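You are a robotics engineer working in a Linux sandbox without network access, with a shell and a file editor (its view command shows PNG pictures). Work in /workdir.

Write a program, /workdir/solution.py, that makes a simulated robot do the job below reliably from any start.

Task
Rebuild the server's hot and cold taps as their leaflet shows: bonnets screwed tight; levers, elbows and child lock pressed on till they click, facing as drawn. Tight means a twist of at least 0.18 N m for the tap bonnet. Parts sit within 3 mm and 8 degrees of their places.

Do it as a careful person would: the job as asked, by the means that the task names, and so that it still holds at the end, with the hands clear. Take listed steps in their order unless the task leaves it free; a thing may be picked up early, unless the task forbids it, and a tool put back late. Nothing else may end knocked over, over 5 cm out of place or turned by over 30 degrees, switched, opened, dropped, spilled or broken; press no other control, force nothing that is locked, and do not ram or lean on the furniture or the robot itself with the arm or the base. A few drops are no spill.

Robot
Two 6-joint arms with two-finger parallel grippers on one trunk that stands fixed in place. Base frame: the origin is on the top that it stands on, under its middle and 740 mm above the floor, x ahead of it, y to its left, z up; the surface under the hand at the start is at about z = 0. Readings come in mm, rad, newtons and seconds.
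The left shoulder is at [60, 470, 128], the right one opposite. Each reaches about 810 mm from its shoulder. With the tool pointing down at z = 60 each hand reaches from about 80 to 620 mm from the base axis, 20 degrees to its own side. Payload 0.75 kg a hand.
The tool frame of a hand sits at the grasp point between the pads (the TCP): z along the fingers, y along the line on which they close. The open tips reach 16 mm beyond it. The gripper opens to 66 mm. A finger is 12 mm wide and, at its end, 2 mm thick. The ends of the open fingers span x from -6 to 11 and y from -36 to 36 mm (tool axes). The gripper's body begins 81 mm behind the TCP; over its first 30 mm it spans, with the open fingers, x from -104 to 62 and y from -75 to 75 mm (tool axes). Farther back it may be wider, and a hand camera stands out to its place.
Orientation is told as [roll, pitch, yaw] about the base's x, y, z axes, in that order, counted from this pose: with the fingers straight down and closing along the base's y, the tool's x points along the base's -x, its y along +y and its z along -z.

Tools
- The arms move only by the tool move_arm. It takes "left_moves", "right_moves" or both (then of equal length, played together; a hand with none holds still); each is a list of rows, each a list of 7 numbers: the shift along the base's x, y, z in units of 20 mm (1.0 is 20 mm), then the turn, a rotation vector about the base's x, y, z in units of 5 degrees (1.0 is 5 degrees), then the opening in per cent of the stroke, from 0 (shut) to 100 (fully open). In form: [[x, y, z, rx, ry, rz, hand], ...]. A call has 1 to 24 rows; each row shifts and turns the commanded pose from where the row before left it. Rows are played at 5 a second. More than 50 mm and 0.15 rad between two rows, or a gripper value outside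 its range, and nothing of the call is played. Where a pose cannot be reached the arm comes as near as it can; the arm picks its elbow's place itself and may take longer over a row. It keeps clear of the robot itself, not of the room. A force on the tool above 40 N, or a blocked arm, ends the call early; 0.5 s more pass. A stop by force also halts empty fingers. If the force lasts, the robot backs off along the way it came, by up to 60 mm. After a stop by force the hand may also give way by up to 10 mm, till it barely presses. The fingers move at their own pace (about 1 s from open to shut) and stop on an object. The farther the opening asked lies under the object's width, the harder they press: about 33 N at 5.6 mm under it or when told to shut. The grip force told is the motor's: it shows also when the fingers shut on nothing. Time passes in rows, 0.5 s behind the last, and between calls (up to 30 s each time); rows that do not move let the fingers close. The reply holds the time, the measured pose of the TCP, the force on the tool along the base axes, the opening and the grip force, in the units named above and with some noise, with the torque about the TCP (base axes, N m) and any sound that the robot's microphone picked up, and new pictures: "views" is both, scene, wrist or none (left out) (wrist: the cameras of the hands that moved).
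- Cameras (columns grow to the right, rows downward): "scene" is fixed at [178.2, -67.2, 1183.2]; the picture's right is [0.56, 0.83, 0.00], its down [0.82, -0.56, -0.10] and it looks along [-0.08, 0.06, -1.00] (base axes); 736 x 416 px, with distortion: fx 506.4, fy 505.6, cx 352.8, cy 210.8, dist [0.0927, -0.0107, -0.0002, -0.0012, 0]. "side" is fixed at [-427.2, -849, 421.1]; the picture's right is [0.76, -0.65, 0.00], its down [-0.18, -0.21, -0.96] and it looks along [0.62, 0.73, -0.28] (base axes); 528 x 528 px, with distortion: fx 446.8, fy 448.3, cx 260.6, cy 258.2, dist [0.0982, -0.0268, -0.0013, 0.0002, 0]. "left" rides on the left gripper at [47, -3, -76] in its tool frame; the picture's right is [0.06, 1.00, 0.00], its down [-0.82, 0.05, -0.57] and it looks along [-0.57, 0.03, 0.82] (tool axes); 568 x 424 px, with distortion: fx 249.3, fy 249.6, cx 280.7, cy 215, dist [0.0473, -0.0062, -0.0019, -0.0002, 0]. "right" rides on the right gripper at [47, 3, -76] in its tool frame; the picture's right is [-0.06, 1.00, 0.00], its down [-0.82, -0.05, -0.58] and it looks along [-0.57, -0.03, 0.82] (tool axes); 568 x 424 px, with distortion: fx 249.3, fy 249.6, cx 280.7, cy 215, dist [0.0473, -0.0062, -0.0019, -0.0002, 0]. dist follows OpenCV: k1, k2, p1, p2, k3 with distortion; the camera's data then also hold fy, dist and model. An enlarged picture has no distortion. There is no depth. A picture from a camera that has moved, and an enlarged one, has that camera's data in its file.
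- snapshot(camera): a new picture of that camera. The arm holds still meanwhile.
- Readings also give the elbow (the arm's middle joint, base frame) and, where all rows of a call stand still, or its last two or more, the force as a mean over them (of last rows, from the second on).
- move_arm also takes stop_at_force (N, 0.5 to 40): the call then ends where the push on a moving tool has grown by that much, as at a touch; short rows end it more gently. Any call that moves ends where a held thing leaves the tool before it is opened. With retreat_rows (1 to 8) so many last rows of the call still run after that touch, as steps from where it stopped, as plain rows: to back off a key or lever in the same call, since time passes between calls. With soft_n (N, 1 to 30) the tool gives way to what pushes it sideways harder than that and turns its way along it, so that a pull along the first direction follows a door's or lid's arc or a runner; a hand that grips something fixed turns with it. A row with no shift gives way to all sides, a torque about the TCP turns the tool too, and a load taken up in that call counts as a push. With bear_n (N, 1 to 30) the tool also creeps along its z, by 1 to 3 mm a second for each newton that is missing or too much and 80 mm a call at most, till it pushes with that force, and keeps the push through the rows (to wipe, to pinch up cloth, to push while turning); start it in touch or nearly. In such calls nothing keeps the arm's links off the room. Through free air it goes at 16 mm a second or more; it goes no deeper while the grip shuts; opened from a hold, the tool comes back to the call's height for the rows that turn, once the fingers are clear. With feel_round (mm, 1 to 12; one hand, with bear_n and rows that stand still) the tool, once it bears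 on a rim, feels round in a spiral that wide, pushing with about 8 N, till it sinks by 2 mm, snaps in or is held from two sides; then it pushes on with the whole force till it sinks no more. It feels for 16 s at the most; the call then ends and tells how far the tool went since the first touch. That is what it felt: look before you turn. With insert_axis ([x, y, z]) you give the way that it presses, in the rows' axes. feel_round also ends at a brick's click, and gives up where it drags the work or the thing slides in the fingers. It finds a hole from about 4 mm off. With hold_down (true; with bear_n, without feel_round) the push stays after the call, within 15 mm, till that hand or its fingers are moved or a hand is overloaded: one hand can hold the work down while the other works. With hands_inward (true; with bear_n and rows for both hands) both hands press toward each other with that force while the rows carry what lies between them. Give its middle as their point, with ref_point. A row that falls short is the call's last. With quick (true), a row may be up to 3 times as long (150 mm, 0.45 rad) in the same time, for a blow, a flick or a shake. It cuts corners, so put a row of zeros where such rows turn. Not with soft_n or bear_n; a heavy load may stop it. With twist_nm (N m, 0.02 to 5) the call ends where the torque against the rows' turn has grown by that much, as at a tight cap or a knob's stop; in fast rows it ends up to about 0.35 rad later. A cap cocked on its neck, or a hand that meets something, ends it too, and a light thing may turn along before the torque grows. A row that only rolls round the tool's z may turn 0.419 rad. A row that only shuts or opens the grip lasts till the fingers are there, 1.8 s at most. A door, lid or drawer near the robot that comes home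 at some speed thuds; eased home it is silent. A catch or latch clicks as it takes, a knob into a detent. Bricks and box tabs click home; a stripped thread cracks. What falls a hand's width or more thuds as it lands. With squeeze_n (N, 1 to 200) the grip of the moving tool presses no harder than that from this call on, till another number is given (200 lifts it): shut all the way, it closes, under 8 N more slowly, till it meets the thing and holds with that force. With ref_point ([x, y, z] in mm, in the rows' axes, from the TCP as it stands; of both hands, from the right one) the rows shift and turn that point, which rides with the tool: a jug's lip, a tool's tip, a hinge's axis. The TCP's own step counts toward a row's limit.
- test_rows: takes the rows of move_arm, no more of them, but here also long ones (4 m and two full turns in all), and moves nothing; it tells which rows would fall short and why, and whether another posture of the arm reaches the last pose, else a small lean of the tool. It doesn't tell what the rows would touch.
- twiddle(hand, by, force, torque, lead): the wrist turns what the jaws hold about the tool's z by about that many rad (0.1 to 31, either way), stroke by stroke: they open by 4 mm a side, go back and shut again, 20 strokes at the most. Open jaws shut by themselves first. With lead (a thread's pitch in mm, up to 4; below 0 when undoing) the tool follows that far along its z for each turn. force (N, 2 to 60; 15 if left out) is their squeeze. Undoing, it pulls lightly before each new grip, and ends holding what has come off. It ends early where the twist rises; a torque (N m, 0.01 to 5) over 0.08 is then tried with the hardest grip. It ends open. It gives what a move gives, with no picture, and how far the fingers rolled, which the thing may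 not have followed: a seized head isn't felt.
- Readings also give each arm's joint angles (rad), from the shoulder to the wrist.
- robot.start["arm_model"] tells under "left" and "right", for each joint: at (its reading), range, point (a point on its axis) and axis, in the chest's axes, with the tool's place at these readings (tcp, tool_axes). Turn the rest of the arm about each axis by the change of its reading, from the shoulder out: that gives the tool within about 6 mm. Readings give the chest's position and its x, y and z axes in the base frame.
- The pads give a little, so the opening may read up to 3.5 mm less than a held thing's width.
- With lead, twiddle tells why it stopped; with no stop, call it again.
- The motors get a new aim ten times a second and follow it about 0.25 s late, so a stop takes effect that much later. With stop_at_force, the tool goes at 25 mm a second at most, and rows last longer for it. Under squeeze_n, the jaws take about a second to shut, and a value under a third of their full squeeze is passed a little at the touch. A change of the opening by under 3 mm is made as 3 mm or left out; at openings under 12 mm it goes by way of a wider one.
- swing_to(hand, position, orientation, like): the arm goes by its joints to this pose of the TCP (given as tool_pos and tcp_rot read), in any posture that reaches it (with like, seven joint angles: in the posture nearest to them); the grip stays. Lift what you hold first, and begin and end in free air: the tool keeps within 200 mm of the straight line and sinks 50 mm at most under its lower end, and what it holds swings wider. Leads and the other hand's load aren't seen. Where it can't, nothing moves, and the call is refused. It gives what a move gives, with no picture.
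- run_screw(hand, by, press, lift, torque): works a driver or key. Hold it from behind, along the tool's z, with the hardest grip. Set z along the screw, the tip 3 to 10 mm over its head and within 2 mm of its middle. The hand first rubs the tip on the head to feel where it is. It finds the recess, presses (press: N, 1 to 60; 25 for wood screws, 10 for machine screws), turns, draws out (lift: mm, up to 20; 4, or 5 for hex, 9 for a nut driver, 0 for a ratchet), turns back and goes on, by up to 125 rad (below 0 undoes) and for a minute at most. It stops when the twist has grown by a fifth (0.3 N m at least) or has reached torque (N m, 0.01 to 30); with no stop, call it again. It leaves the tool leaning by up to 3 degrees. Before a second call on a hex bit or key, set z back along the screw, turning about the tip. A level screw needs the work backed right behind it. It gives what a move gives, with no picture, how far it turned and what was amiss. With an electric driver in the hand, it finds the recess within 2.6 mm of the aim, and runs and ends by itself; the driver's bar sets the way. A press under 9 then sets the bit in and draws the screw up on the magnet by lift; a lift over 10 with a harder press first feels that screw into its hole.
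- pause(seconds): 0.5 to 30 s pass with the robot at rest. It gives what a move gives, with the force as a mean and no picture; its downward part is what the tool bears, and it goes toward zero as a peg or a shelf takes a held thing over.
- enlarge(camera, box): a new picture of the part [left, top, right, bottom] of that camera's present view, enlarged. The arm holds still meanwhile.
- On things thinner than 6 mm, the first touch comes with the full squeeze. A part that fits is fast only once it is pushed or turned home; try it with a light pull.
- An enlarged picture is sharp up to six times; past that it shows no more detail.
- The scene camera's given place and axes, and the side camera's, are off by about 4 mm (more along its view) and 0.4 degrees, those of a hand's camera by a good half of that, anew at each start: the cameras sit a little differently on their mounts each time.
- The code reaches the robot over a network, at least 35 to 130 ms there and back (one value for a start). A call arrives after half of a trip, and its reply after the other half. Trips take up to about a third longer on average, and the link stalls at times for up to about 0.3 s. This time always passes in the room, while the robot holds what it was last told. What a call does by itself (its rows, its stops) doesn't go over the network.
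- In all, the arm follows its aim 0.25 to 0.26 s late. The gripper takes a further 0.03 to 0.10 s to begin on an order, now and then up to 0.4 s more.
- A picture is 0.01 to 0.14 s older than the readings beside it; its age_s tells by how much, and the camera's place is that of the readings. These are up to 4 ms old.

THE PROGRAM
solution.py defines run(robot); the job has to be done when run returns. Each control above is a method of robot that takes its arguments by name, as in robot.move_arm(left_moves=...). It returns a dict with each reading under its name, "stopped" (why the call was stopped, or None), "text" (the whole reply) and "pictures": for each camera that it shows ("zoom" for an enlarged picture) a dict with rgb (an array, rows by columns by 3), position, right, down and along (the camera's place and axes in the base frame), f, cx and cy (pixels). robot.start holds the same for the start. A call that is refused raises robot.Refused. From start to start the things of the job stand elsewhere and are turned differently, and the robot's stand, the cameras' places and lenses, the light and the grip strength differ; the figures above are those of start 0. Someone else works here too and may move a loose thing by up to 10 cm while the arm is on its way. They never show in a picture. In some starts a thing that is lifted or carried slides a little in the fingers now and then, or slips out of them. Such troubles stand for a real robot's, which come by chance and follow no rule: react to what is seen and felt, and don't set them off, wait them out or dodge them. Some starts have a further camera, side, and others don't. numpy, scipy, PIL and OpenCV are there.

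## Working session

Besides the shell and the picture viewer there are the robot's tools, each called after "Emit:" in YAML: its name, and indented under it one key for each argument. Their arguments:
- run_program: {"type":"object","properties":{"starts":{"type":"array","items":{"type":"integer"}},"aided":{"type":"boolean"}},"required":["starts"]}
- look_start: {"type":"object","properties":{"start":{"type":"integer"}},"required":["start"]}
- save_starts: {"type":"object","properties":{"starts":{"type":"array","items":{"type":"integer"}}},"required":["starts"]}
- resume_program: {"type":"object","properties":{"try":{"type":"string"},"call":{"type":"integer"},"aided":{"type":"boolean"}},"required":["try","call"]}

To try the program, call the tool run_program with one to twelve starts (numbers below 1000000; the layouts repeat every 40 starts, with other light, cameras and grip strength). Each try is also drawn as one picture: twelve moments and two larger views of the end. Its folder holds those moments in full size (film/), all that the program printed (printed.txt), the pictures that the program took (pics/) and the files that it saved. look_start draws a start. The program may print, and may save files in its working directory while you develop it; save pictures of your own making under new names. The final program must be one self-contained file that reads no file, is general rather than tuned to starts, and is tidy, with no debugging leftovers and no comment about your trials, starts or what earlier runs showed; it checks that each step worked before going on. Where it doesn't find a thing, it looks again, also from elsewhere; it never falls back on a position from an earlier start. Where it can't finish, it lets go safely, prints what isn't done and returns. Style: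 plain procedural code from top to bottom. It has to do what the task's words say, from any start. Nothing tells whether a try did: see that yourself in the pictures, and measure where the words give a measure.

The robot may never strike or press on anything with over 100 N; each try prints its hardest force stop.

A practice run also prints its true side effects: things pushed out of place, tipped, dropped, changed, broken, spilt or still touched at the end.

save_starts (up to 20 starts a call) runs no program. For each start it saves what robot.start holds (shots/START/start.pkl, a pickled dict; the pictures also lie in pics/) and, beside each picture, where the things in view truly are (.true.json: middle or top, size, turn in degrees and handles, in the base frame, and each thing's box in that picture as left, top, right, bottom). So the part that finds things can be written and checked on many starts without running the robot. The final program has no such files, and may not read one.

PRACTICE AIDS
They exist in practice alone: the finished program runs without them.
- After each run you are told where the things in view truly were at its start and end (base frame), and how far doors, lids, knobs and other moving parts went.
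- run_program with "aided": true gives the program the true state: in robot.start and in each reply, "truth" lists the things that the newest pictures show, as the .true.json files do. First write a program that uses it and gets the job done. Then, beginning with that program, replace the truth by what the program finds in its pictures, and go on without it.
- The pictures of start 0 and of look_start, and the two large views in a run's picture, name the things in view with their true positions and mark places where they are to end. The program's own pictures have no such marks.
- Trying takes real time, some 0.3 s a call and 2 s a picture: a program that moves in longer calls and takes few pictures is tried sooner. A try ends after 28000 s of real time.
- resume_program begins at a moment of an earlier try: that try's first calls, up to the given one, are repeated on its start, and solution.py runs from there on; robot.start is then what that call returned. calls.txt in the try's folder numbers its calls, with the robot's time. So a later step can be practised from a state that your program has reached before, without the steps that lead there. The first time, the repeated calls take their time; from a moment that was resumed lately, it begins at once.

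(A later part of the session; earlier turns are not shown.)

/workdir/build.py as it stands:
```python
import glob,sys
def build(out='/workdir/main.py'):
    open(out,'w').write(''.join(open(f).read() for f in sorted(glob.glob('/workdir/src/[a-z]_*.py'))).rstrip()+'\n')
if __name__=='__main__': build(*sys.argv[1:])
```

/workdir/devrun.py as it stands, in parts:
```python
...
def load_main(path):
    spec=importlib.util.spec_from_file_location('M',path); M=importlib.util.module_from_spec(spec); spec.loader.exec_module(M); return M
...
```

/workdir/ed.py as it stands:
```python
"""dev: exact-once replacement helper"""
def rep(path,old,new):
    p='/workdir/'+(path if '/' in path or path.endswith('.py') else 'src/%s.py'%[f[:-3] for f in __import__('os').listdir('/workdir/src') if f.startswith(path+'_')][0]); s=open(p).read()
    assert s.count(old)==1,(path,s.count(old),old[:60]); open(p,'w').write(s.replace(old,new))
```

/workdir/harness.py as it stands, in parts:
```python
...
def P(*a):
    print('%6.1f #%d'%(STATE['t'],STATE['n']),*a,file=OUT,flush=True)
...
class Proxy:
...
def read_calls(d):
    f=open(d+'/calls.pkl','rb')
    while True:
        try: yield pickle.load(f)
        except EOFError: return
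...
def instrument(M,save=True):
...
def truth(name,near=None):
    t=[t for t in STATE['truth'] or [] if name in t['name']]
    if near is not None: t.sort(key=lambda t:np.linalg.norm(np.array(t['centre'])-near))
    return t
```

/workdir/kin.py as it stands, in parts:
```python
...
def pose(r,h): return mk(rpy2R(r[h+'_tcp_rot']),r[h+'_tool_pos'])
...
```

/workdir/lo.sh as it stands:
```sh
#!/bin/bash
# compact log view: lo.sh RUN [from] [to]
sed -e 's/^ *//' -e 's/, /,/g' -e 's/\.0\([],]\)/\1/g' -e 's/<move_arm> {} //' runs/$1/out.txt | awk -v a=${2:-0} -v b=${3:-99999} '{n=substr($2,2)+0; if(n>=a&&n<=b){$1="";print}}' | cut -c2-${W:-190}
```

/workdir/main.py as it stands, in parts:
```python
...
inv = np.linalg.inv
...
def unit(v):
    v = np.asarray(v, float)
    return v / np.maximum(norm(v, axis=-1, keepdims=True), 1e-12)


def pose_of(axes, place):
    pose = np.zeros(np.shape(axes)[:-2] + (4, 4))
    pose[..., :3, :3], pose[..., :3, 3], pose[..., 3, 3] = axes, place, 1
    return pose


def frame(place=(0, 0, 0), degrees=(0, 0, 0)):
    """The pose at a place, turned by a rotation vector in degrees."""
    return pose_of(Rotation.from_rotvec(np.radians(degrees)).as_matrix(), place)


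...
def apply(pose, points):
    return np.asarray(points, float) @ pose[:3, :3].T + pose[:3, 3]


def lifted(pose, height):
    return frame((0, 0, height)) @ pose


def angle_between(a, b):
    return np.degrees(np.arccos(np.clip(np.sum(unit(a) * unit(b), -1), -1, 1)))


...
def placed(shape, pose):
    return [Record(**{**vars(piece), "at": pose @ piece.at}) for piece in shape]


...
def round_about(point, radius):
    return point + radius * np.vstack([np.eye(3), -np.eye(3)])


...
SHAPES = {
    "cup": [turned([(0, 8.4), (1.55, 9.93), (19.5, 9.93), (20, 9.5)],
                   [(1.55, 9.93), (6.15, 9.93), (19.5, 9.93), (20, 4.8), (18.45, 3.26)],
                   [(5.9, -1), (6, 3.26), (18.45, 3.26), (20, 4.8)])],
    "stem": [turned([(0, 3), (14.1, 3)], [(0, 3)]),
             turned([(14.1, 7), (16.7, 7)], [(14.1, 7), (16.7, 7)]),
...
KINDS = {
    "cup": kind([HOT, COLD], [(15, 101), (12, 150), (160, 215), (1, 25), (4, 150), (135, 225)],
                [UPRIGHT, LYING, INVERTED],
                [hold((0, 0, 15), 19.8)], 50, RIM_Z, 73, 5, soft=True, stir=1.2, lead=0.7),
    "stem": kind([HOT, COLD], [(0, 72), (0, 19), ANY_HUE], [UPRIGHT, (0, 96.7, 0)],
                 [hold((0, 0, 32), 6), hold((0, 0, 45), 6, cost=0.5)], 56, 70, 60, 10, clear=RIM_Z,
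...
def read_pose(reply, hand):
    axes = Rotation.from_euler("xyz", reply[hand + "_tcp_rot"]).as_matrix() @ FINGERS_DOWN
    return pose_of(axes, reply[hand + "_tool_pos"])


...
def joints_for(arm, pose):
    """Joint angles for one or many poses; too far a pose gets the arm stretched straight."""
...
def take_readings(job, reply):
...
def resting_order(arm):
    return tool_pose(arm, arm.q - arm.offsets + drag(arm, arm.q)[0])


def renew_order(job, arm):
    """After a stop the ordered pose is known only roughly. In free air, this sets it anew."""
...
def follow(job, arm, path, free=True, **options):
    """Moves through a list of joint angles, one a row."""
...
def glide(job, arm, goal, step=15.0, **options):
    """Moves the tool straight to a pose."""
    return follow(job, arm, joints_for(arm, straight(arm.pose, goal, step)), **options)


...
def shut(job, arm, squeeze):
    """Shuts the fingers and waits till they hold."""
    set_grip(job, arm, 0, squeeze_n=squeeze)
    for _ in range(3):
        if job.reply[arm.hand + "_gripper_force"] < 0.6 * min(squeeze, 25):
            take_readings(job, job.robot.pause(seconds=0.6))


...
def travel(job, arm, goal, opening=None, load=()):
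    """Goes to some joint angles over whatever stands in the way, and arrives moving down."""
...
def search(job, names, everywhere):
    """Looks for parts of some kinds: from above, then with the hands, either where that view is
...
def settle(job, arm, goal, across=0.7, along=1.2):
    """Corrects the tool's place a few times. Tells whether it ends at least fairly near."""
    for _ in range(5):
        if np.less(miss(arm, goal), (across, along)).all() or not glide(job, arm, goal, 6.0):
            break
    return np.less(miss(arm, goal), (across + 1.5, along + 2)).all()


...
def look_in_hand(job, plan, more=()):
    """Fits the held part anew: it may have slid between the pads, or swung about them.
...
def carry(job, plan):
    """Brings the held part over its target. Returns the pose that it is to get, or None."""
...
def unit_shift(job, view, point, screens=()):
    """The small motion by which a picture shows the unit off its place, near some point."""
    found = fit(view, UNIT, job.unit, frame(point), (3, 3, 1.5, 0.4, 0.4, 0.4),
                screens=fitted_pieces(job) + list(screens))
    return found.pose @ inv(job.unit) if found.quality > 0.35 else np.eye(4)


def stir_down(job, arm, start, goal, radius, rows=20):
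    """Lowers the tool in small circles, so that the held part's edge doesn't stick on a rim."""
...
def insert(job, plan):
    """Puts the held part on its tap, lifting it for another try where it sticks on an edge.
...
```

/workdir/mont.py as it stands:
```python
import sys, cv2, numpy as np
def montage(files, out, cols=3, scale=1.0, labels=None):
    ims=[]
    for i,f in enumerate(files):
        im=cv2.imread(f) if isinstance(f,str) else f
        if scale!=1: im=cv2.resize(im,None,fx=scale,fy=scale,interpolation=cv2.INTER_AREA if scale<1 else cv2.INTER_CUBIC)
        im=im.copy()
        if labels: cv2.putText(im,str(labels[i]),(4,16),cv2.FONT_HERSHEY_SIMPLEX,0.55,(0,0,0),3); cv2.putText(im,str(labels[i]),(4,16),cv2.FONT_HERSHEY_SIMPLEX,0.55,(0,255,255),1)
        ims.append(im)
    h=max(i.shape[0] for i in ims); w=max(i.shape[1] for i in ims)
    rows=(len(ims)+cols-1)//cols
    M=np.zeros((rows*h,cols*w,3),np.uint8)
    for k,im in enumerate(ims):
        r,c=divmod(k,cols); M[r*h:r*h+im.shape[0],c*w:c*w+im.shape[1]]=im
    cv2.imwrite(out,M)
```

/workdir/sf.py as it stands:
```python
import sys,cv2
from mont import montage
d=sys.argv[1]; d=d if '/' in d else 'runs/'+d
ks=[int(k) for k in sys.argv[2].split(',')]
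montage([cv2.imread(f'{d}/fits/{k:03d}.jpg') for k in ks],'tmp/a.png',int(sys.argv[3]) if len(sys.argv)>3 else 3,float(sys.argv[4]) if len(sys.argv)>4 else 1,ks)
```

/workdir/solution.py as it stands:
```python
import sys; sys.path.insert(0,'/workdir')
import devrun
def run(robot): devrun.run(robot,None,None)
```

```bash
cd /workdir
cat > tmp/e.py <<'E'
from ed import rep
rep('e','''    if not arm.order_known:
        renew_order(job, arm)
    ends =''','''    renew_order(job, arm)
    ends =''')
rep('d','''    """After a stop the ordered pose is known only roughly. In free air, this sets it anew."""''','''    """The ordered pose drifts, and after a stop it is known only roughly. In free air, this sets
    it anew."""''')
E
./py tmp/e.py && python build.py && cat > exp20.py <<'E'
"""elbow insertion strategies"""
import sys; sys.path.insert(0,'/workdir')
import numpy as np, shutil, traceback, harness as H, devrun
from harness import P
r1=devrun.r1
def run(robot):
    shutil.copy('/workdir/main.py','main_used.py'); M=devrun.load_main('main_used.py'); robot=H.Proxy(robot); devrun.instrument(M)
    spec=M.KINDS['elbow']; rng=np.random.default_rng(int(robot.start['left_tool_pos'][0]*10)); insert=M.insert
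    def zig(job,arm,start,goal,out,amp,rows=20):
        share=np.arange(1,rows+1)/rows; side=np.cross([0,0,1],out)
        pl=start[:3,3]+np.outer(share,goal[:3,3]-start[:3,3])+np.outer(amp*np.minimum(1,2*(1-share))*np.sin(np.arange(1,rows+1)*2*np.pi/5),side)
        return M.follow(job,arm,M.joints_for(arm,M.pose_of(np.tile(goal[:3,:3],(rows,1,1)),pl)),free=False)
    def trials(job,plan):
        arm=plan.arm; goal=M.carry(job,plan)
        if goal is None: return False
        M.shut(job,arm,25); point=goal[:3,3]; out=M.unit((point-arm.shoulder)*[1,1,0]); side=np.cross([0,0,1],out)
        def aim(height):
            screens=M.placed(M.SHAPES['elbow'],arm.pose@plan.held)
            return M.frame([0,0,height-spec.let_go])@M.unit_shift(job,plan.view,point,screens)@goal@M.inv(plan.held)
        T=[(s,r,t) for s in 'AZF' for r in(-2,-1,0,1,2) for t in(-1.5,0,1.5) if s!='F' or (r+2*t)%2!=0 or r==t]; rng.shuffle(T)
        for k,(s,r,t) in enumerate(T):
            off=M.frame(float(r)*out+float(t)*side)
            M.glide(job,arm,aim(spec.mouth+4),6); v=M.look_in_hand(job,plan,[M.round_about(point,40)])
            if v is None: return False
            plan.view=v; start=off@aim(spec.mouth+1.5); lean=M.angle_between(start[:3,2],[0,0,-1])
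            if lean>25: break
            M.glide(job,arm,start,3); M.settle(job,arm,start,.5,1.5); end=M.lifted(start,spec.let_go-spec.mouth-1.5)
            e0=M.apply(arm.pose,M.PINCH)-M.apply(start,M.PINCH); t0=H.STATE['t']
            if s=='A': M.stir_down(job,arm,start,end,.6)
            if s=='Z': zig(job,arm,start,end,out,1.0)
            if s=='F':
                rep=robot.move_arm(**{arm.hand+'_moves':[[0,0,0,0,0,0,0]]*3},bear_n=8,feel_round=4,insert_axis=[0,0,-1]); M.take_readings(job,rep)
                P('TEXT',rep['stopped']); arm.order,arm.order_known=M.resting_order(arm),False
                if 'now the measured one' in rep['text']: arm.order=M.read_pose(rep,arm.hand)
            e=M.apply(arm.pose,M.PINCH)-M.apply(end,M.PINCH)
            P('TRIAL',s,r,t,r1([e0@out,e0@side,e0[2]]),r1([e@out,e@side,e[2]]),'q3 %.2f lean %d w%.1f dt%.1f'%(arm.q[2],lean,arm.width,H.STATE['t']-t0),job.reply[arm.hand+'_ft_force'],H.truth('elbow',point)[0]['foot_top_z'],H.truth('elbow',point)[0]['tilt'])
            M.glide(job,arm,M.lifted(start,8),4); M.renew_order(job,arm)
        return insert(job,plan)
    M.insert=trials
    for n in list(M.KINDS):
        if n!='elbow': M.KINDS[n].sides=[]
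    M.fasten=lambda job,part:True
    try: M.run(robot)
    except Exception: P(traceback.format_exc()); print('error')
E
printf "import sys; sys.path.insert(0,'/workdir')\nfrom exp20 import run\n" > solution.py
```

```text
(no output)
```

Emit:
run_program:
  starts: [1028,1030,1033,1009]
  aided: true

```text
start 1028: the program ran to its end; ended at 1683 s after 1040 calls; force stops 0; side effects: none; picture: runs/046_start1028/film.png
truly, at the start (base frame, mm): valve cup middle [317.0, 204.0, 10.0], turned -70.0 degrees; valve stem middle [203.0, 165.0, 26.0], turned -93.0 degrees; valve spring middle [420.0, 321.0, 8.0], turned 113.0 degrees; sealing ring middle [389.0, 238.0, 21.0], turned -60.0 degrees; valve cup middle [195.0, -166.0, 10.0], turned 20.0 degrees; valve stem middle [472.0, -37.0, 26.0], turned 105.0 degrees; valve spring middle [154.0, -86.0, 8.0], turned 129.0 degrees; sealing ring middle [349.0, -344.0, 21.0], turned -109.0 degrees; tap bonnet middle [255.0, 196.0, 12.0], turned 58.0 degrees; red tap lever middle [213.0, -320.0, 13.0], turned 45.0 degrees; inlet elbow middle [171.0, -7.0, 8.0], turned 71.0 degrees; tap bonnet middle [122.0, -258.0, 12.0], turned -170.0 degrees; blue tap lever middle [263.0, -15.0, 10.0], turned -46.0 degrees; inlet elbow middle [498.0, -258.0, 8.0], turned 49.0 degrees; child lock button middle [302.0, -439.0, 7.0], turned 134.0 degrees; tap parts block middle [413.0, 197.0, 10.0], turned -60.0 degrees
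truly, at the end (base frame, mm): valve cup middle [317.0, 204.0, 10.0], turned -70.0 degrees; valve stem middle [203.0, 165.0, 26.0], turned -93.0 degrees; valve spring middle [420.0, 321.0, 8.0], turned 113.0 degrees; sealing ring middle [389.0, 238.0, 21.0], turned -60.0 degrees; valve cup middle [195.0, -166.0, 10.0], turned 20.0 degrees; valve stem middle [472.0, -37.0, 26.0], turned 105.0 degrees; valve spring middle [154.0, -86.0, 8.0], turned 129.0 degrees; sealing ring middle [349.0, -344.0, 21.0], turned -109.0 degrees; tap bonnet middle [255.0, 196.0, 12.0], turned 58.0 degrees; red tap lever middle [213.0, -320.0, 13.0], turned 45.0 degrees; inlet elbow middle [36.0, -180.0, 11.0], turned 54.0 degrees; tap bonnet middle [122.0, -258.0, 12.0], turned -170.0 degrees; blue tap lever middle [263.0, -15.0, 10.0], turned -46.0 degrees; inlet elbow middle [414.0, -108.0, 79.0], turned -88.0 degrees; child lock button middle [302.0, -439.0, 7.0], turned 134.0 degrees; tap parts block middle [364.0, -298.0, 10.0], turned -109.0 degrees
error

start 1030: the program ran to its end; ended at 1235 s after 637 calls; force stops 0; side effects: none; picture: runs/046_start1030/film.png
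truly, at the start (base frame, mm): valve cup middle [366.0, 135.0, 10.0], turned -50.0 degrees; valve stem middle [96.0, 69.0, 26.0], turned 138.0 degrees; valve spring middle [215.0, 140.0, 8.0], turned 148.0 degrees; sealing ring middle [302.0, 297.0, 21.0], turned -74.0 degrees; valve cup middle [287.0, -237.0, 10.0], turned 84.0 degrees; valve stem middle [258.0, -288.0, 26.0], turned 74.0 degrees; valve spring middle [387.0, -89.0, 8.0], turned -12.0 degrees; sealing ring middle [398.0, -302.0, 21.0], turned -78.0 degrees; tap bonnet middle [165.0, 321.0, 12.0], turned 108.0 degrees; red tap lever middle [148.0, -133.0, 13.0], turned 98.0 degrees; inlet elbow middle [386.0, 68.0, 8.0], turned 88.0 degrees; tap bonnet middle [366.0, -9.0, 12.0], turned 132.0 degrees; blue tap lever middle [137.0, -35.0, 10.0], turned -157.0 degrees; inlet elbow middle [260.0, -173.0, 8.0], turned 46.0 degrees; child lock button middle [326.0, -373.0, 7.0], turned -27.0 degrees; tap parts block middle [388.0, -255.0, 10.0], turned -78.0 degrees
truly, at the end (base frame, mm): valve cup middle [366.0, 135.0, 10.0], turned -50.0 degrees; valve stem middle [96.0, 69.0, 26.0], turned 138.0 degrees; valve spring middle [215.0, 140.0, 8.0], turned 148.0 degrees; sealing ring middle [302.0, 297.0, 21.0], turned -74.0 degrees; valve cup middle [287.0, -237.0, 10.0], turned 84.0 degrees; valve stem middle [258.0, -288.0, 26.0], turned 74.0 degrees; valve spring middle [387.0, -89.0, 8.0], turned -12.0 degrees; sealing ring middle [398.0, -302.0, 21.0], turned -78.0 degrees; tap bonnet middle [165.0, 321.0, 12.0], turned 108.0 degrees; red tap lever middle [148.0, -133.0, 13.0], turned 98.0 degrees; inlet elbow middle [136.0, 182.0, 11.0], turned -164.0 degrees; tap bonnet middle [366.0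, -9.0, 12.0], turned 132.0 degrees; blue tap lever middle [139.0, -42.0, 10.0], turned -157.0 degrees; inlet elbow middle [114.0, 1.0, 12.0], turned 83.0 degrees; child lock button middle [326.0, -373.0, 7.0], turned -27.0 degrees; tap parts block middle [315.0, 251.0, 10.0], turned -74.0 degrees
error

start 1033: the program ran to its end; ended at 1697 s after 1113 calls; force stops 0; side effects: none; picture: runs/046_start1033/film.png
truly, at the start (base frame, mm): valve cup middle [380.0, 318.0, 10.0], turned 172.0 degrees; valve stem middle [205.0, -87.0, 26.0], turned -54.0 degrees; valve spring middle [121.0, 244.0, 8.0], turned 113.0 degrees; sealing ring middle [374.0, 200.0, 21.0], turned -94.0 degrees; valve cup middle [100.0, -39.0, 10.0], turned 24.0 degrees; valve stem middle [248.0, -205.0, 26.0], turned 4.0 degrees; valve spring middle [431.0, -161.0, 8.0], turned 136.0 degrees; sealing ring middle [416.0, -335.0, 21.0], turned -65.0 degrees; tap bonnet middle [425.0, -43.0, 12.0], turned -126.0 degrees; red tap lever middle [95.0, -302.0, 13.0], turned 63.0 degrees; inlet elbow middle [235.0, 132.0, 8.0], turned 96.0 degrees; tap bonnet middle [175.0, 45.0, 12.0], turned -147.0 degrees; blue tap lever middle [212.0, 216.0, 10.0], turned -52.0 degrees; inlet elbow middle [187.0, -157.0, 8.0], turned 75.0 degrees; child lock button middle [244.0, -321.0, 7.0], turned -56.0 degrees; tap parts block middle [371.0, 152.0, 10.0], turned -94.0 degrees
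truly, at the end (base frame, mm): valve cup middle [380.0, 318.0, 10.0], turned 172.0 degrees; valve stem middle [205.0, -87.0, 26.0], turned -54.0 degrees; valve spring middle [121.0, 244.0, 8.0], turned 113.0 degrees; sealing ring middle [374.0, 200.0, 21.0], turned -94.0 degrees; valve cup middle [100.0, -39.0, 10.0], turned 24.0 degrees; valve stem middle [248.0, -205.0, 26.0], turned 4.0 degrees; valve spring middle [431.0, -161.0, 8.0], turned 136.0 degrees; sealing ring middle [416.0, -335.0, 21.0], turned -65.0 degrees; tap bonnet middle [425.0, -43.0, 12.0], turned -126.0 degrees; red tap lever middle [95.0, -302.0, 13.0], turned 63.0 degrees; inlet elbow middle [364.0, -13.0, 79.0], turned -93.0 degrees; tap bonnet middle [175.0, 45.0, 12.0], turned -147.0 degrees; blue tap lever middle [212.0, 216.0, 10.0], turned -52.0 degrees; inlet elbow middle [364.0, -108.0, 79.0], turned -89.0 degrees; child lock button middle [244.0, -321.0, 7.0], turned -56.0 degrees; tap parts block middle [395.0, -291.0, 10.0], turned -65.0 degrees
Both taps are rebuilt.

start 1009: the program ran to its end; ended at 1619 s after 625 calls; force stops 0; side effects: none; picture: runs/046_start1009/film.png
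truly, at the start (base frame, mm): valve cup middle [74.0, 343.0, 10.0], turned -105.0 degrees; valve stem middle [352.0, 198.0, 26.0], turned 107.0 degrees; valve spring middle [315.0, 52.0, 8.0], turned 88.0 degrees; sealing ring middle [270.0, 299.0, 21.0], turned -104.0 degrees; valve cup middle [179.0, 167.0, 10.0], turned 150.0 degrees; valve stem middle [66.0, 37.0, 26.0], turned 77.0 degrees; valve spring middle [117.0, -240.0, 8.0], turned -131.0 degrees; sealing ring middle [237.0, -278.0, 21.0], turned -69.0 degrees; tap bonnet middle [57.0, 94.0, 12.0], turned 60.0 degrees; red tap lever middle [385.0, -284.0, 13.0], turned 12.0 degrees; inlet elbow middle [163.0, 267.0, 8.0], turned 165.0 degrees; tap bonnet middle [-11.0, -215.0, 12.0], turned 111.0 degrees; blue tap lever middle [339.0, 135.0, 10.0], turned 166.0 degrees; inlet elbow middle [66.0, -193.0, 8.0], turned 57.0 degrees; child lock button middle [124.0, 97.0, 7.0], turned 146.0 degrees; tap leaflet middle [485.0, -9.0, 133.0], turned -87.0 degrees
truly, at the end (base frame, mm): valve cup middle [74.0, 343.0, 10.0], turned -105.0 degrees; valve stem middle [352.0, 198.0, 26.0], turned 107.0 degrees; valve spring middle [315.0, 52.0, 8.0], turned 88.0 degrees; sealing ring middle [270.0, 299.0, 21.0], turned -104.0 degrees; valve cup middle [179.0, 167.0, 10.0], turned 150.0 degrees; valve stem middle [66.0, 37.0, 26.0], turned 77.0 degrees; valve spring middle [117.0, -240.0, 8.0], turned -131.0 degrees; sealing ring middle [237.0, -278.0, 21.0], turned -69.0 degrees; tap bonnet middle [57.0, 94.0, 12.0], turned 60.0 degrees; red tap lever middle [385.0, -284.0, 13.0], turned 12.0 degrees; inlet elbow middle [163.0, 267.0, 8.0], turned 165.0 degrees; tap bonnet middle [-11.0, -215.0, 12.0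], turned 111.0 degrees; blue tap lever middle [339.0, 135.0, 10.0], turned 166.0 degrees; inlet elbow middle [91.0, -1.0, 8.0], turned -59.0 degrees; child lock button middle [124.0, 97.0, 7.0], turned 146.0 degrees; tap parts block middle [259.0, 253.0, 10.0], turned -104.0 degrees
The elbow was not found, or it would not go into its place.
Not done: elbow, red lever, blue lever, lock
```

```bash
cd /workdir; for r in 1028 1030 1033 1009; do echo == $r; grep -c TRIAL runs/046_start$r/out.txt; grep -A12 Traceback runs/046_start$r/out.txt | tail -3 | cut -c1-200; done; W=260 ./lo.sh 046_start1028 | grep -E "TRIAL|move_arm|feel|NOT|snap" | head -50
```

```text
== 1028
65
    search(job, [name], searches > 1)
    ~~~~~~^^^^^^^^^^^^^^^^^^^^^^^^^^^
  File "/workdir/devrun.py", line 16, in g
== 1030
25
    search(job, [name], searches > 1)
    ~~~~~~^^^^^^^^^^^^^^^^^^^^^^^^^^^
  File "/workdir/devrun.py", line 16, in g
== 1033
101
== 1009
0
#98 TRIAL A -1 -1.5 [0.3,0,0.2] [0.2,1,0.2] q3 1.24 lean 1 w16.4 dt4.6 [2.9,4.3,5.5] [68,96] 2
#105 TRIAL A 0 1.5 [0.2,-0.1,1.4] [0.1,-1.7,6.3] q3 1.22 lean 1 w16.4 dt4.6 [-6.2,-9.1,9.1] [74,102] 2
#111 <move_arm> {'bear_n': 8,'feel_round': 4,'insert_axis': [0,0,-1]} the right tool went since the first touch: [-0.2,-0.4,-9.6] | heard: snap | stopped in row 3 (right hand): it sank and bears again,or is held from two sides [cmd=meas]
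#111 TRIAL F 0 0 [-0,-0.3,-0.5] [0.1,-0.8,-2.8] q3 1.30 lean 1 w16.6 dt7.6 [3.2,4.1,3] [63,93] 2
#120 TRIAL A 1 0 [0.3,0,0.7] [-1,-0.2,0.9] q3 1.27 lean 2 w16.6 dt4.6 [2.7,1.6,3.4] [68,96] 1
#130 <move_arm> {'bear_n': 8,'feel_round': 4,'insert_axis': [0,0,-1]} the right tool went since the first touch: [0.3,0.3,-1.1] | heard: snap | stopped in row 3 (right hand): it sank and bears again,or is held from two sides [cmd=meas]
#130 TRIAL F -2 1.5 [0,-0.1,0.7] [1.5,-1.7,-3.5] q3 1.31 lean 2 w16.6 dt8.6 [-0.5,-1.2,-1.8] [64,92] 0
#141 TRIAL A -2 1.5 [-0.4,-0,-1.3] [0.9,-1.5,3.7] q3 1.30 lean 2 w16.6 dt4.6 [6.2,4.2,6.1] [71,99] 1
#150 <move_arm> {'bear_n': 8,'feel_round': 4,'insert_axis': [0,0,-1]} the right tool went since the first touch: [-0.6,-2.2,-2.8] | stopped in row 3 (right hand): it sank and bears again,or is held from two sides [cmd=meas]
#150 TRIAL F 0 1.5 [-0.3,0.2,-0.3] [0,-1.4,5.8] q3 1.25 lean 2 w16.6 dt13.9 [6.8,8.5,9.2] [73,102] 1
#157 TRIAL Z 0 -1.5 [-0.1,0.3,0.1] [-0.3,0.6,-1.3] q3 1.28 lean 2 w16.6 dt4.6 [0.8,0.6,3.6] [66,94] 1
#168 TRIAL Z 2 1.5 [-0.9,0.7,-1.1] [0.2,-2.1,7.6] q3 1.25 lean 2 w16.6 dt4.6 [2.1,1.1,17.3] [75,104] 1
#174 TRIAL A 0 0 [-0.2,-0,-0.4] [-0.3,-0.4,5.6] q3 1.29 lean 3 w16.6 dt4.6 [1.9,0.9,12.2] [73,102] 1
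#180 TRIAL A -2 -1.5 [-0.3,0.1,0.4] [0.8,0.6,1.9] q3 1.30 lean 3 w16.4 dt4.6 [3.5,2.2,5.3] [69,98] 1
#187 TRIAL Z -1 1.5 [-0.4,0.2,0.1] [1.1,-2.1,2.4] q3 1.29 lean 3 w16.4 dt4.6 [0.3,0.6,4.6] [70,98] 1
#198 TRIAL Z -1 -1.5 [-0.4,0.8,-1.1] [0.1,0.3,2] q3 1.30 lean 3 w16.4 dt4.6 [2.4,5.1,5.9] [70,98] 1
#206 TRIAL A 1 -1.5 [-0.1,0.2,0] [0.2,0.3,6.4] q3 1.28 lean 3 w16.4 dt4.6 [2.2,2.8,15.8] [74,103] 1
#217 TRIAL Z -1 0 [-0.4,0.7,0.3] [-0,-0.9,1.7] q3 1.29 lean 3 w16.4 dt4.6 [0.5,1.8,4.1] [70,98] 1
#227 TRIAL Z 1 0 [-0.4,0.1,0.3] [-0.1,-0.6,5.9] q3 1.27 lean 3 w16.4 dt4.6 [2.1,3.3,17.7] [74,102] 1
#235 TRIAL Z 2 -1.5 [-0.4,-0.2,-1] [0.7,-0.6,6.4] q3 1.28 lean 3 w16.4 dt4.6 [-1.2,-0.5,14.1] [73,103] 4
#241 TRIAL Z 0 1.5 [-0.1,-0.5,0.1] [-0.1,-2.3,5.4] q3 1.35 lean 7 w16.4 dt4.6 [4.7,3.7,16.4] [73,102] 1
#248 TRIAL Z 1 1.5 [0.4,0,1.1] [-0.6,-1.9,5.4] q3 1.34 lean 7 w16.4 dt4.5 [1.9,2.2,18.2] [74,102] 1
#254 TRIAL A 0 -1.5 [-0.4,-0.1,-0.7] [0,-0.5,5.2] q3 1.35 lean 7 w16.4 dt4.7 [3.4,3.7,13.3] [73,102] 1
#261 TRIAL Z 0 0 [0,0.5,0.9] [0.3,-0.9,5.2] q3 1.34 lean 7 w16.4 dt4.6 [1.1,2.1,17] [73,102] 1
#269 <move_arm> {'bear_n': 8,'feel_round': 4,'insert_axis': [0,0,-1]} the right tool went since the first touch: [-2.6,-5.7,-10.9] | stopped in row 3 (right hand): it sank and bears again,or is held from two sides [cmd=meas]
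#269 TRIAL F 2 1.5 [0.1,-0.4,0.1] [-2.7,-2.7,-3.2] q3 1.40 lean 7 w16.4 dt12.5 [3.2,3.4,5.1] [65,94] 3
#280 TRIAL A 1 1.5 [-0.5,0.3,-0.3] [1.6,-0.4,8] q3 1.32 lean 6 w16.4 dt4.6 [1.9,3.3,16.1] [76,104] 1
#290 TRIAL Z -2 -1.5 [0.2,-0.2,-0.3] [1.3,0.4,3.7] q3 1.35 lean 6 w16.4 dt4.6 [2.9,4.6,5.8] [72,100] 1
#296 TRIAL Z 2 0 [-0.2,0.1,0.7] [-0.2,-1.3,6.3] q3 1.31 lean 6 w16.4 dt4.6 [2.8,2.6,18.2] [74,103] 1
#304 <move_arm> {'bear_n': 8,'feel_round': 4,'insert_axis': [0,0,-1]} the right tool went since the first touch: [-2.5,-2.2,-2.6] | stopped in row 3 (right hand): it sank and bears again,or is held from two sides [cmd=meas]
#304 TRIAL F 2 -1.5 [0.2,0.5,0.7] [-1.6,0.6,5.3] q3 1.33 lean 6 w16.4 dt12.2 [3,3.2,2.6] [73,102] 1
#313 <move_arm> {'bear_n': 8,'feel_round': 4,'insert_axis': [0,0,-1]} the right tool went since the first touch: [0.5,-1.5,-9.1] | stopped in row 3 (right hand): it sank and bears again,or is held from two sides [cmd=meas]
#313 TRIAL F -1 0 [-0.3,-0.3,-0.2] [1.3,-2.2,-2.9] q3 1.43 lean 7 w16.4 dt8.5 [2.8,3.3,5.6] [64,94] 4
#323 TRIAL Z 1 -1.5 [0.1,0,-0.6] [0.6,-0.9,6.1] q3 1.42 lean 12 w16.4 dt4.6 [0.7,2.8,17] [73,103] 3
#332 TRIAL Z -2 0 [0.1,0,-0.3] [1.4,-0.8,1.1] q3 1.48 lean 15 w16.4 dt4.7 [2,3,5.5] [69,97] 2
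#343 TRIAL A 2 0 [1.8,0.4,1.9] [-0.2,-1.3,6.8] q3 1.46 lean 15 w16.4 dt4.5 [-4.1,-5,12.6] [75,104] 2
#354 <move_arm> {'bear_n': 8,'feel_round': 4,'insert_axis': [0,0,-1]} the right tool went since the first touch: [0.1,-0.4,-8.7] | stopped in row 3 (right hand): it sank and bears again,or is held from two sides [cmd=meas]
#354 TRIAL F -2 -1.5 [0.6,0.3,0.6] [2,0,-3] q3 1.50 lean 15 w16.4 dt6.4 [-2.3,-2.2,5] [65,93] 2
#363 TRIAL Z -2 1.5 [0.4,0,-0.3] [1,-2.5,3.4] q3 1.47 lean 17 w16.4 dt4.6 [2.1,1.4,4.2] [71,100] 1
#374 TRIAL A 2 1.5 [0.1,-0.5,-0.5] [0.9,0.8,8.4] q3 1.44 lean 17 w16.4 dt4.6 [-2.8,-3.2,10.5] [76,105] 1
#385 TRIAL A -2 0 [-0.8,-0.1,0.1] [1,-0.9,3.5] q3 1.46 lean 17 w16.4 dt4.6 [4.5,3.5,5.8] [71,100] 1
#393 TRIAL A 2 -1.5 [0.4,-0.1,0.4] [-0,0.2,7.2] q3 1.43 lean 17 w16.4 dt4.6 [-5.9,-6,9.6] [75,104] 1
#399 TRIAL A -1 0 [0.1,-0.4,0.6] [0.4,-1,1] q3 1.45 lean 17 w16.4 dt4.5 [-2.6,-5.7,1.5] [69,98] 1
#405 <move_arm> {'bear_n': 8,'feel_round': 4,'insert_axis': [0,0,-1]} the right tool went since the first touch: [-2.4,-5.4,-11] | stopped in row 3 (right hand): it sank and bears again,or is held from two sides [cmd=meas]
#405 TRIAL F 1 0 [0.3,-0.1,0.2] [-1.2,-1,-3.2] q3 1.49 lean 16 w16.4 dt11.4 [-2.5,-2.2,3.9] [65,94] 1
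#416 TRIAL A -1 1.5 [0.5,0.4,0.6] [0.1,-2.2,2.2] q3 1.46 lean 17 w16.4 dt4.6 [-0.7,-2.7,3.9] [70,99] 1
#423 <move_arm> {'bear_n': 8,'feel_round': 4,'insert_axis': [0,0,-1]} the right tool went since the first touch: [-0.2,-0.5,-8.4] | stopped in row 3 (right hand): it sank and bears again,or is held from two sides [cmd=meas]
#423 TRIAL F 0 -1.5 [0.4,0.2,-1.2] [-0.2,0.3,-3] q3 1.51 lean 17 w16.4 dt4.4 [-2,-1.9,3.8] [65,94] 2
#536 TRIAL A 2 -1.5 [0.8,0.5,-0] [-1.6,1.3,6.6] q3 0.75 lean 7 w16.6 dt4.6 [3.8,5.3,1.1] [74,102] 0
#544 TRIAL Z -1 0 [0.3,-0.1,-0.5] [0.1,-0.1,-1.9] q3 0.81 lean 7 w16.6 dt4.6 [14.3,18.3,5.9] [65,94] 1
```

```bash
cd /workdir && cat > tmp/tr.py <<'E'
import re,glob,sys,collections
for f in sorted(glob.glob('runs/%s*/out.txt'%sys.argv[1])):
    G=[]; last=-99
    for l in open(f):
        if '== elbow' in l and 'side None' not in l: G.append([re.search(r'side \S+ \w+',l).group(0),{}])
        m=re.search(r'TRIAL (\S+) (\S+) (\S+) (\[.*?\]) (\[.*?\]) q3 (\S+) lean (\d+).*\[(\d+).0, \S+\] (\d+)',l)
        if m: G[-1][1][m.group(1),float(m.group(2)),float(m.group(3))]=(int(m.group(8)),float(m.group(6)),int(m.group(7)),int(m.group(9)))
    for name,T in G:
        if not T: continue
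        v=list(T.values()); print(f[5:-8],name,'q3',v[0][1],'lean',v[0][2],'->',v[-1][2])
        for t in(1.5,0,-1.5):
            print('  t%4.1f'%t,*['  '+s+' '+' '.join('%2s'%(T[s,r,t][0] if (s,r,t) in T else '') for r in(-2,-1,0,1,2)) for s in 'AZF'])
E
./py tmp/tr.py 046; W=200 ./lo.sh 046_start1028 | grep -v -E "TRIAL|TEXT|  held|feel_round" | tail -32 | cut -c1-170
```

```text
046_start1028 side -1 right q3 1.24 lean 1 -> 17
  t 1.5   A 71 70 74 76 76   Z 71 70 73 74 75   F 64    73    65
  t 0.0   A 71 69 73 68 75   Z 69 70 73 74 74   F    64 63 65   
  t-1.5   A 69 68 73 74 75   Z 72 70 66 73 73   F 65    65    73
046_start1028 side 1 right q3 0.75 lean 7 -> 6
  t 1.5   A                  Z                  F               
  t 0.0   A                  Z    65            F               
  t-1.5   A             74   Z                  F 64            
046_start1028 side 1 right q3 0.76 lean 7 -> 7
  t 1.5   A          76      Z 74 68            F       65      
  t 0.0   A    66            Z    74 74 74      F       63      
  t-1.5   A          66      Z       68    74   F 65            
046_start1028 side 1 right q3 0.83 lean 7 -> 12
  t 1.5   A    69            Z                  F       65      
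  t 0.0   A             74   Z       67         F    65         
  t-1.5   A 67    70    73   Z             72   F             63
046_start1030 side 1 left q3 1.27 lean 2 -> 6
  t 1.5   A 69    73 73      Z       68         F 64    60    67
  t 0.0   A 67    66 75      Z 70 68    74 76   F    64 64 64   
  t-1.5   A          66 74   Z    66 73 73 76   F 64          74
046_start1033 side -1 right q3 1.47 lean 2 -> 10
  t 1.5   A 69 69 74    76   Z 70 76            F 65          70
  t 0.0   A             73   Z          72 72   F    64         
  t-1.5   A 73 72            Z             75   F 64    64      
046_start1033 side -1 right q3 1.41 lean 1 -> 4
  t 1.5   A 70               Z          76      F               
  t 0.0   A                  Z                  F    64 64      
  t-1.5   A                  Z 68       73      F               
046_start1033 side -1 right q3 1.43 lean 1 -> 17
  t 1.5   A 74 72 73 73 76   Z 71 70 70 69 72   F 64    65    65
  t 0.0   A 73 71 71 73 74   Z 71 67 69 67 72   F    63 65 65   
  t-1.5   A 70 71 70 74 74   Z 75 73 73 71 73   F 65    63    64
046_start1033 side 1 right q3 0.9 lean 0 -> 10
  t 1.5   A 70 75 76 75 76   Z 76 66 69 73 74   F 64    64    64
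  t 0.0   A 71 66 65 76 76   Z 68 65 66 73 73   F    65 64 64   
  t-1.5   A 70 67 73 74 76   Z 71 69 74 73 76   F 63    64    64
#803 held q0.44 w16.6 d [-0.2,0.1,0.1] [0,0,-1] pic109
#814 held q0.46 w16.6 d [0.3,0,-0.3] [1,4,-2] pic110
#820 NOT HELD q0.42 w16.6 d [0,0,0] [0,0,0] pic111 TRUE [410,-10] z[72,110] yaw-80 tilt16
#820 PUT BACK elbow
#826 MOVE FAILED
#829 closer elbow[40,-182,15] q1.00 -> [] pic112
#835 INSPECT elbow 1 False q1.00 col0.00 [-0,-0,-0] tilt0 turn0 us q0.70 [-0.1,0,-0.4] pic113 TRUE [414,-108] z[65,93] yaw-88 tilt0
#1040 Traceback (most recent call last):
"/workdir/exp20.py",line 43,in run
M.run(robot)

"/workdir/runs/046_start1028/main_used.py",line 2213,in run
to_do and install(job,to_do[0]):

"/workdir/devrun.py",line 16,in g

"/workdir/runs/046_start1028/main_used.py",line 2169,in install
> 1)

"/workdir/devrun.py",line 16,in g

"/workdir/runs/046_start1028/main_used.py",line 1581,in search
go_look(job,arm,spot,150):

"/workdir/devrun.py",line 15,in g
if before else None

"/workdir/devrun.py",line 67,in guard
last['far']>LOOKS: raise RuntimeError('dev: search too long')

dev: search too long
```

```bash
cd /workdir && W=170 ./lo.sh 046_start1009 | head -50; echo; W=170 ./lo.sh 046_start1030 | grep -v -E "TRIAL|TEXT|  held|feel_round" | sed -n 10,60p
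```

```text
#34 CALIB True [200.3,-13.1,0] [[0.4,-0,0.1,-2.7,-3.3,-3.1],[-2.1,-0.6,0.5,2.9,0.2,-0.6]]
#53 SEARCHED all missing [] ['block[272,247,9] q0.70']
#53 STEP cup cpu 15
#53 STEP stem cpu 15
#53 STEP spring cpu 15
#53 STEP ring cpu 15
#53 STEP bonnet cpu 15
#53 STEP elbow cpu 15
#57 closer elbow[69,-193,10] q0.89 up-0.0 -> ['elbow[176,261,10] q0.87 up-0.0','elbow[70,-194,10] q1.05 up-0.0n'] pic1
#57 == elbow[70,-194,10] q1.05 up-0.0n side None right cost 11.4 4.7 sort [1,-45,0] q [1.9,0.4,1.9,-0.4,1.5,-0.5]
#60 look False q0.19 col0.47 d [0,0,0] pic2
#61 MOVE FAILED
#64 closer elbow[70,-194,10] q1.05 up-0.0 -> ['elbow[176,261,10] q0.87 up-0.0','elbow[79,-137,10] q0.90 up0.0n'] pic3
#64 == elbow[79,-137,10] q0.90 up0.0n side None right cost 25.8 2.3 sort [1,-90,0] q [1.5,0.2,2.1,0.1,0.9,-0.4]
#67 look True q0.83 col1.00 d [0.2,1,-0.7] pic4
#69 look True q0.81 col0.99 d [0.2,-0.2,-0.7] pic5
#72 grip w35.0 f4.2 miss [0.8,0.4]
#75 held q0.85 w32.0 d [-0,0.3,0.1] [-1,-1,0] pic6
#78 held q0.87 w32.0 d [0,-0,0.1] [0,0,0] pic7
#82 put down [82,1,11] TRUE [91,-1] z[-3,19] yaw-59 tilt90
#89 closer elbow[100,0,10] q1.00 up0.0 -> ['elbow[176,261,10] q0.87 up-0.0','elbow[100,-2,10] q1.02 up-0.0n'] pic8
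#89 == elbow[100,-2,10] q1.02 up-0.0n side None right cost 26.0 2.5 sort [1,-90,0] q [1.4,0.5,1.6,0.1,1,0.9]
#96 look True q0.81 col0.96 d [0.5,1.4,-0.9] pic9
#98 look True q0.83 col0.94 d [0.2,0.1,0.1] pic10
#101 grip w35.0 f7.1 miss [0.7,0.2]
#104 held q0.80 w31.5 d [-0.2,0.3,1.3] [-1,0,0] pic11
#107 held q0.84 w31.5 d [0.2,0,-0.1] [0,-3,0] pic12
#111 put down [82,1,11] TRUE [90,-1] z[-3,19] yaw-59 tilt90
#118 closer elbow[100,0,10] q1.00 up0.0 -> ['elbow[176,261,10] q0.87 up-0.0','elbow[99,-3,9] q1.03 up-0.0n'] pic13
#118 == elbow[99,-3,9] q1.03 up-0.0n side None right cost 26.0 2.5 sort [1,-90,0] q [1.4,0.5,1.6,0.1,1,0.9]
#125 look True q0.83 col0.96 d [0,1.9,-1.2] pic14
#127 look True q0.83 col0.93 d [0.3,-0.3,-0.2] pic15
#132 grip w31.7 f5.7 miss [0.6,0.2]
#135 held q0.85 w31.7 d [-0.1,0.3,0.1] [-1,-3,0] pic16
#138 held q0.86 w31.7 d [0,0,0.1] [0,0,0] pic17
#142 put down [82,1,11] TRUE [91,-1] z[-3,19] yaw-59 tilt90
#149 closer elbow[100,0,10] q1.00 up0.0 -> ['elbow[176,261,10] q0.87 up-0.0','elbow[100,-3,9] q1.05 up-0.0n'] pic18
#149 == elbow[100,-3,9] q1.05 up-0.0n side None right cost 26.0 2.5 sort [1,-90,0] q [1.4,0.5,1.6,0.1,1,0.9]
#156 look True q0.80 col0.95 d [0.2,1.8,-1.2] pic19
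#158 look True q0.83 col0.92 d [0.3,-0.2,-0.2] pic20
#161 grip w34.5 f4.9 miss [0.4,0.2]
#164 held q0.82 w31.5 d [0.5,0.3,0.5] [-1,-3,0] pic21
#167 held q0.84 w31.5 d [0,-0,0] [0,0,0] pic22
#171 put down [82,1,11] TRUE [90,0] z[-3,19] yaw-58 tilt90
#178 closer elbow[100,0,10] q1.00 up0.0 -> ['elbow[176,261,10] q0.87 up-0.0','elbow[99,-2,9] q1.03 up-0.0n'] pic23
#178 == elbow[99,-2,9] q1.03 up-0.0n side None right cost 26.0 2.5 sort [1,-90,0] q [1.4,0.5,1.6,0.1,1,0.9]
#185 look True q0.83 col0.96 d [0.3,1.8,-1.3] pic24
#187 look True q0.82 col0.92 d [0.3,-0,0.2] pic25
#191 grip w32.0 f7.5 miss [0.6,0.2]
#194 held q0.82 w31.5 d [-0,0.3,0.6] [-1,-2,0] pic26

#55 == elbow[262,-174,9] q1.00 up-0.0n side None right cost 19.1 2.7 sort [1,-90,0] q [1,0.3,1.9,0,1,-1.4]
#58 look True q0.78 col0.80 d [0.2,-0.2,-0.4] pic2
#60 look True q0.78 col0.79 d [0.2,0,-0.4] pic3
#66 grip w35.3 f7.8 miss [0.4,0.3]
#69 held q0.80 w31.1 d [-0.7,0.3,2.1] [-1,-1,0] pic4
#72 held q0.70 w31.1 d [0.3,-0,-0.2] [0,-3,0] pic5
#76 put down [105,10,11] TRUE [115,2] z[-2,26] yaw88 tilt90
#83 closer elbow[120,0,10] q1.00 up0.0 -> ['elbow[385,67,10] q0.87 up-0.0','elbow[118,0,10] q0.82 up0.0n'] pic6
#86 closer elbow[385,67,10] q0.87 up-0.0 -> ['elbow[118,0,10] q0.82 up0.0n','elbow[388,68,10] q1.06 up-0.0n'] pic7
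#86 == elbow[388,68,10] q1.06 up-0.0n side None left cost 16.9 2.2 sort [2,-172,0] q [-0.9,0.7,1.1,0,1.3,0.7]
#89 look True q0.78 col0.99 d [0.3,0.6,-0.7] pic8
#91 look True q0.76 col0.97 d [0.2,-0.2,-0.6] pic9
#95 grip w25.2 f7.0 miss [0.5,0.4]
#98 held q0.83 w23.8 d [0.5,-0,0] [1,0,0] pic10
#101 held q0.77 w23.8 d [-0.1,-0,0.3] [0,0,0] pic11
#106 put down [58,179,11] TRUE [39,183] z[-3,19] yaw119 tilt90
#109 closer elbow[40,180,10] q1.00 up0.0 -> ['elbow[118,0,10] q0.82 up0.0n','elbow[39,181,10] q0.98 up-0.0n'] pic12
#109 == elbow[39,181,10] q0.98 up-0.0n side None left cost 11.3 4.6 sort [1,-45,0] q [-2,0.5,1.9,0.5,1.5,0.4]
#112 look True q0.84 col0.92 d [-0.5,0,-2.5] pic13
#114 look True q0.85 col0.96 d [0.4,0.5,-1] pic14
#120 grip w31.1 f5.3 miss [0.6,0.5]
#123 held q0.83 w31.1 d [-0.5,0.4,1.5] [-1,-1,0] pic15
#127 held q0.81 w31.1 d [-0.1,-0,0.3] [0,1,0] pic16
#131 put down [135,188,0] TRUE [139,181] z[0,28] yaw-150 tilt0
#134 closer elbow[140,180,15] q1.00 -> ['elbow[118,0,10] q0.82 up0.0n','elbow[139,179,15] q0.95n'] pic17
#134 == elbow[139,179,15] q0.95n side 1 left cost 0.3 0.0 sort [0,0,0] q [-1.3,0,2.3,0,0.9,-0.3]
#137 look True q0.88 col0.99 d [0.2,0.4,0] pic18
#139 look True q0.84 col0.91 d [0.3,0.1,0.1] pic19
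#143 grip w14.7 f4.0 miss [0.7,0.5]
#146 held q0.83 w14.7 d [-0.3,0.1,0.3] [0,0,-1] pic20
#149 held q0.53 w15.0 d [0.2,-0,-0.1] [-1,0,1] pic21
#152 held q0.49 w16.4 d [-0.1,0.1,0] [-2,0,0] pic22
#161 held q0.48 w16.4 d [0,0.1,-0] [-1,1,0] pic23
#163 lowered True us q0.73 [-0,-0.3,0.5] from [-0.2,-0.1,-1] to [-0,-0.9,1.9] dF [-6,9,4] w16.4 lean 3
#167 held q0.49 w16.4 d [-0.1,0,0.1] [0,0,0] pic24
#173 held q0.48 w16.4 d [0.2,0,-0.4] [-1,2,0] pic25
#178 lowered True us q0.72 [-0,-0.1,-0] from [0.4,0,0.7] to [-0.4,-0.4,8.6] dF [-2,3,17] w16.4 lean 5
#182 held q0.51 w16.4 d [0,0,-0] [0,0,0] pic26
#188 held q0.50 w16.4 d [-0.1,0,0.1] [0,0,0] pic27
#199 held q0.49 w16.4 d [0,-0,-0] [0,0,0] pic28
#203 heard: pop
#206 held q0.51 w16.8 d [0.5,0,0] [-1,1,1] pic29
#211 lowered True us q0.72 [0,-0,0.3] from [0.2,-0.2,-0.7] to [0.7,2.3,-1.2] dF [-1,4,6] w16.8 lean 5
#215 held q0.51 w16.8 d [-0,-0,0] [0,0,0] pic30
#218 lowered True us q0.72 [-0.1,-0.3,0.2] from [0.1,0.3,-0.2] to [0.7,1.7,7.9] dF [5,-12,18] w16.8 lean 5
#222 held q0.52 w16.8 d [-0,-0,0] [0,0,0] pic31
#225 lowered True us q0.72 [-0.1,-0.4,0.1] from [0.1,-0.3,0.9] to [-0.5,0.1,6.5] dF [6,-10,16] w16.4 lean 5
#229 held q0.47 w16.4 d [0.1,0,-0.1] [0,0,0] pic32
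#232 lowered True us q0.73 [-0,-0.2,0.1] from [-0.5,0.2,-0.3] to [0.7,-0.6,0.7] dF [-5,10,4] w16.4 lean 5
#236 held q0.48 w16.4 d [0,-0,0] [0,0,0] pic33
#239 lowered True us q0.73 [-0.2,-0.2,0.2] from [0,0.3,-0.6] to [-0.6,0.7,6.9] dF [-2,1,12] w16.4 lean 5
```

```bash
cd /workdir
cat > tmp/t.py <<'E'
import harness as H
for run in('046_start1028','046_start1030'):
    for n,(name,kw,r) in enumerate(H.read_calls('runs/'+run)):
        if isinstance(r,dict) and r.get('truth'):
            t=[t for t in r['truth'] if 'elbow' in t['name']]
            if t: T=t
    print(T)
E
./py tmp/t.py; W=170 ./lo.sh 046_start1030 | grep -v -E "TRIAL|TEXT|  held|^#[0-9]* held|feel_round|lowered" | sed -n 32,60p; ls runs/046_start1030/fits | tail -2
```

```text
[{'name': 'inlet elbow', 'centre': [36.0, -180.0, 11.0], 'size': [18.0, 38.0, 28.0], 'yaw': 54.0, 'tilt': 38, 'foot_top_z': [-13.0, 34.0]}, {'name': 'inlet elbow', 'centre': [414.0, -108.0, 79.0], 'size': [18.0, 38.0, 28.0], 'yaw': -88.0, 'tilt': 0, 'foot_top_z': [65.0, 93.0]}]
[{'name': 'inlet elbow', 'centre': [136.0, 182.0, 11.0], 'size': [18.0, 38.0, 28.0], 'yaw': -164.0, 'tilt': 38, 'foot_top_z': [-13.0, 34.0]}, {'name': 'inlet elbow', 'centre': [114.0, 1.0, 12.0], 'size': [18.0, 38.0, 28.0], 'yaw': 83.0, 'tilt': 90, 'foot_top_z': [-2.0, 26.0]}]
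#143 grip w14.7 f4.0 miss [0.7,0.5]
#203 heard: pop
#279 heard: pop
#353 NOT HELD q0.40 w16.4 d [0,0,0] [0,0,0] pic47 TRUE [311,38] z[68,110] yaw-97 tilt23
#353 PUT BACK elbow
#358 MOVE FAILED
#361 closer elbow[140,180,15] q1.00 -> ['elbow[118,0,10] q0.82 up0.0n'] pic48
#361 == elbow[118,0,10] q0.82 up0.0n side None left cost 10.9 5.6 sort [1,45,0] q [-1.2,0.8,1.2,-0.7,1.6,2.1]
#364 look True q0.51 col0.65 d [2.5,-1,-3.3] pic49
#366 look True q0.47 col0.39 d [0.4,-0.2,-0.1] pic50
#372 settle failed [3.6,8.1] [-1.2,0.8,1.2,-0.7,1.6,2.1] [6.1,-6,25.2]
#373 MOVE FAILED
#376 closer elbow[121,-1,7] q0.82 up0.0 -> ['elbow[118,0,10] q0.73 up-0.0n'] pic51
#376 == elbow[118,0,10] q0.73 up-0.0n side None left cost 15.2 9.7 sort [1,45,0] q [-1.2,0.9,1.1,-0.6,1.7,2.1]
#379 look True q0.50 col0.64 d [3.2,-1.4,-1.6] pic52
#381 look True q0.49 col0.30 d [-0.5,0.7,-1.9] pic53
#387 settle failed [3.7,8.1] [-1.2,0.8,1.1,-0.7,1.6,2.1] [4.2,-9.8,23.9]
#388 MOVE FAILED
#391 closer elbow[121,-1,6] q0.73 up0.0 -> ['elbow[118,0,10] q0.75 up-0.0n'] pic54
#391 == elbow[118,0,10] q0.75 up-0.0n side None left cost 19.2 13.7 sort [1,45,0] q [-1.2,0.9,1.1,-0.6,1.7,2.1]
#394 look True q0.50 col0.62 d [2.2,-0.9,-3] pic55
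#396 look True q0.36 col0.30 d [0,0,-0.5] pic56
#402 settle failed [5.2,8] [-1.2,0.8,1.1,-0.7,1.6,2.1] [3.3,-11.2,26.5]
#403 MOVE FAILED
#406 closer elbow[120,-1,6] q0.75 up0.0 -> ['elbow[118,-1,10] q0.74 up-0.0n'] pic57
#406 == elbow[118,-1,10] q0.74 up-0.0n side None left cost 20.3 2.7 sort [1,-82,0] q [-1.4,0.6,1.3,-0.1,1.3,-1.2]
#409 look True q0.54 col0.96 d [-0.7,-0.7,-1.7] pic58
#411 look True q0.52 col0.95 d [0.2,0.3,-0.7] pic59
#417 settle failed [2.5,4.8] [-1.4,0.6,1.3,-0.1,1.3,-1.3] [3.1,-7.2,22.3]
062.jpg
063.jpg
```

```bash
cd /workdir && cp runs/046_start1028/fits/112.jpg runs/046_start1030/fits/900.jpg && python sf.py 046_start1030 47,48,900,6,51,58 3 0.8
```

```text
(no output)
```

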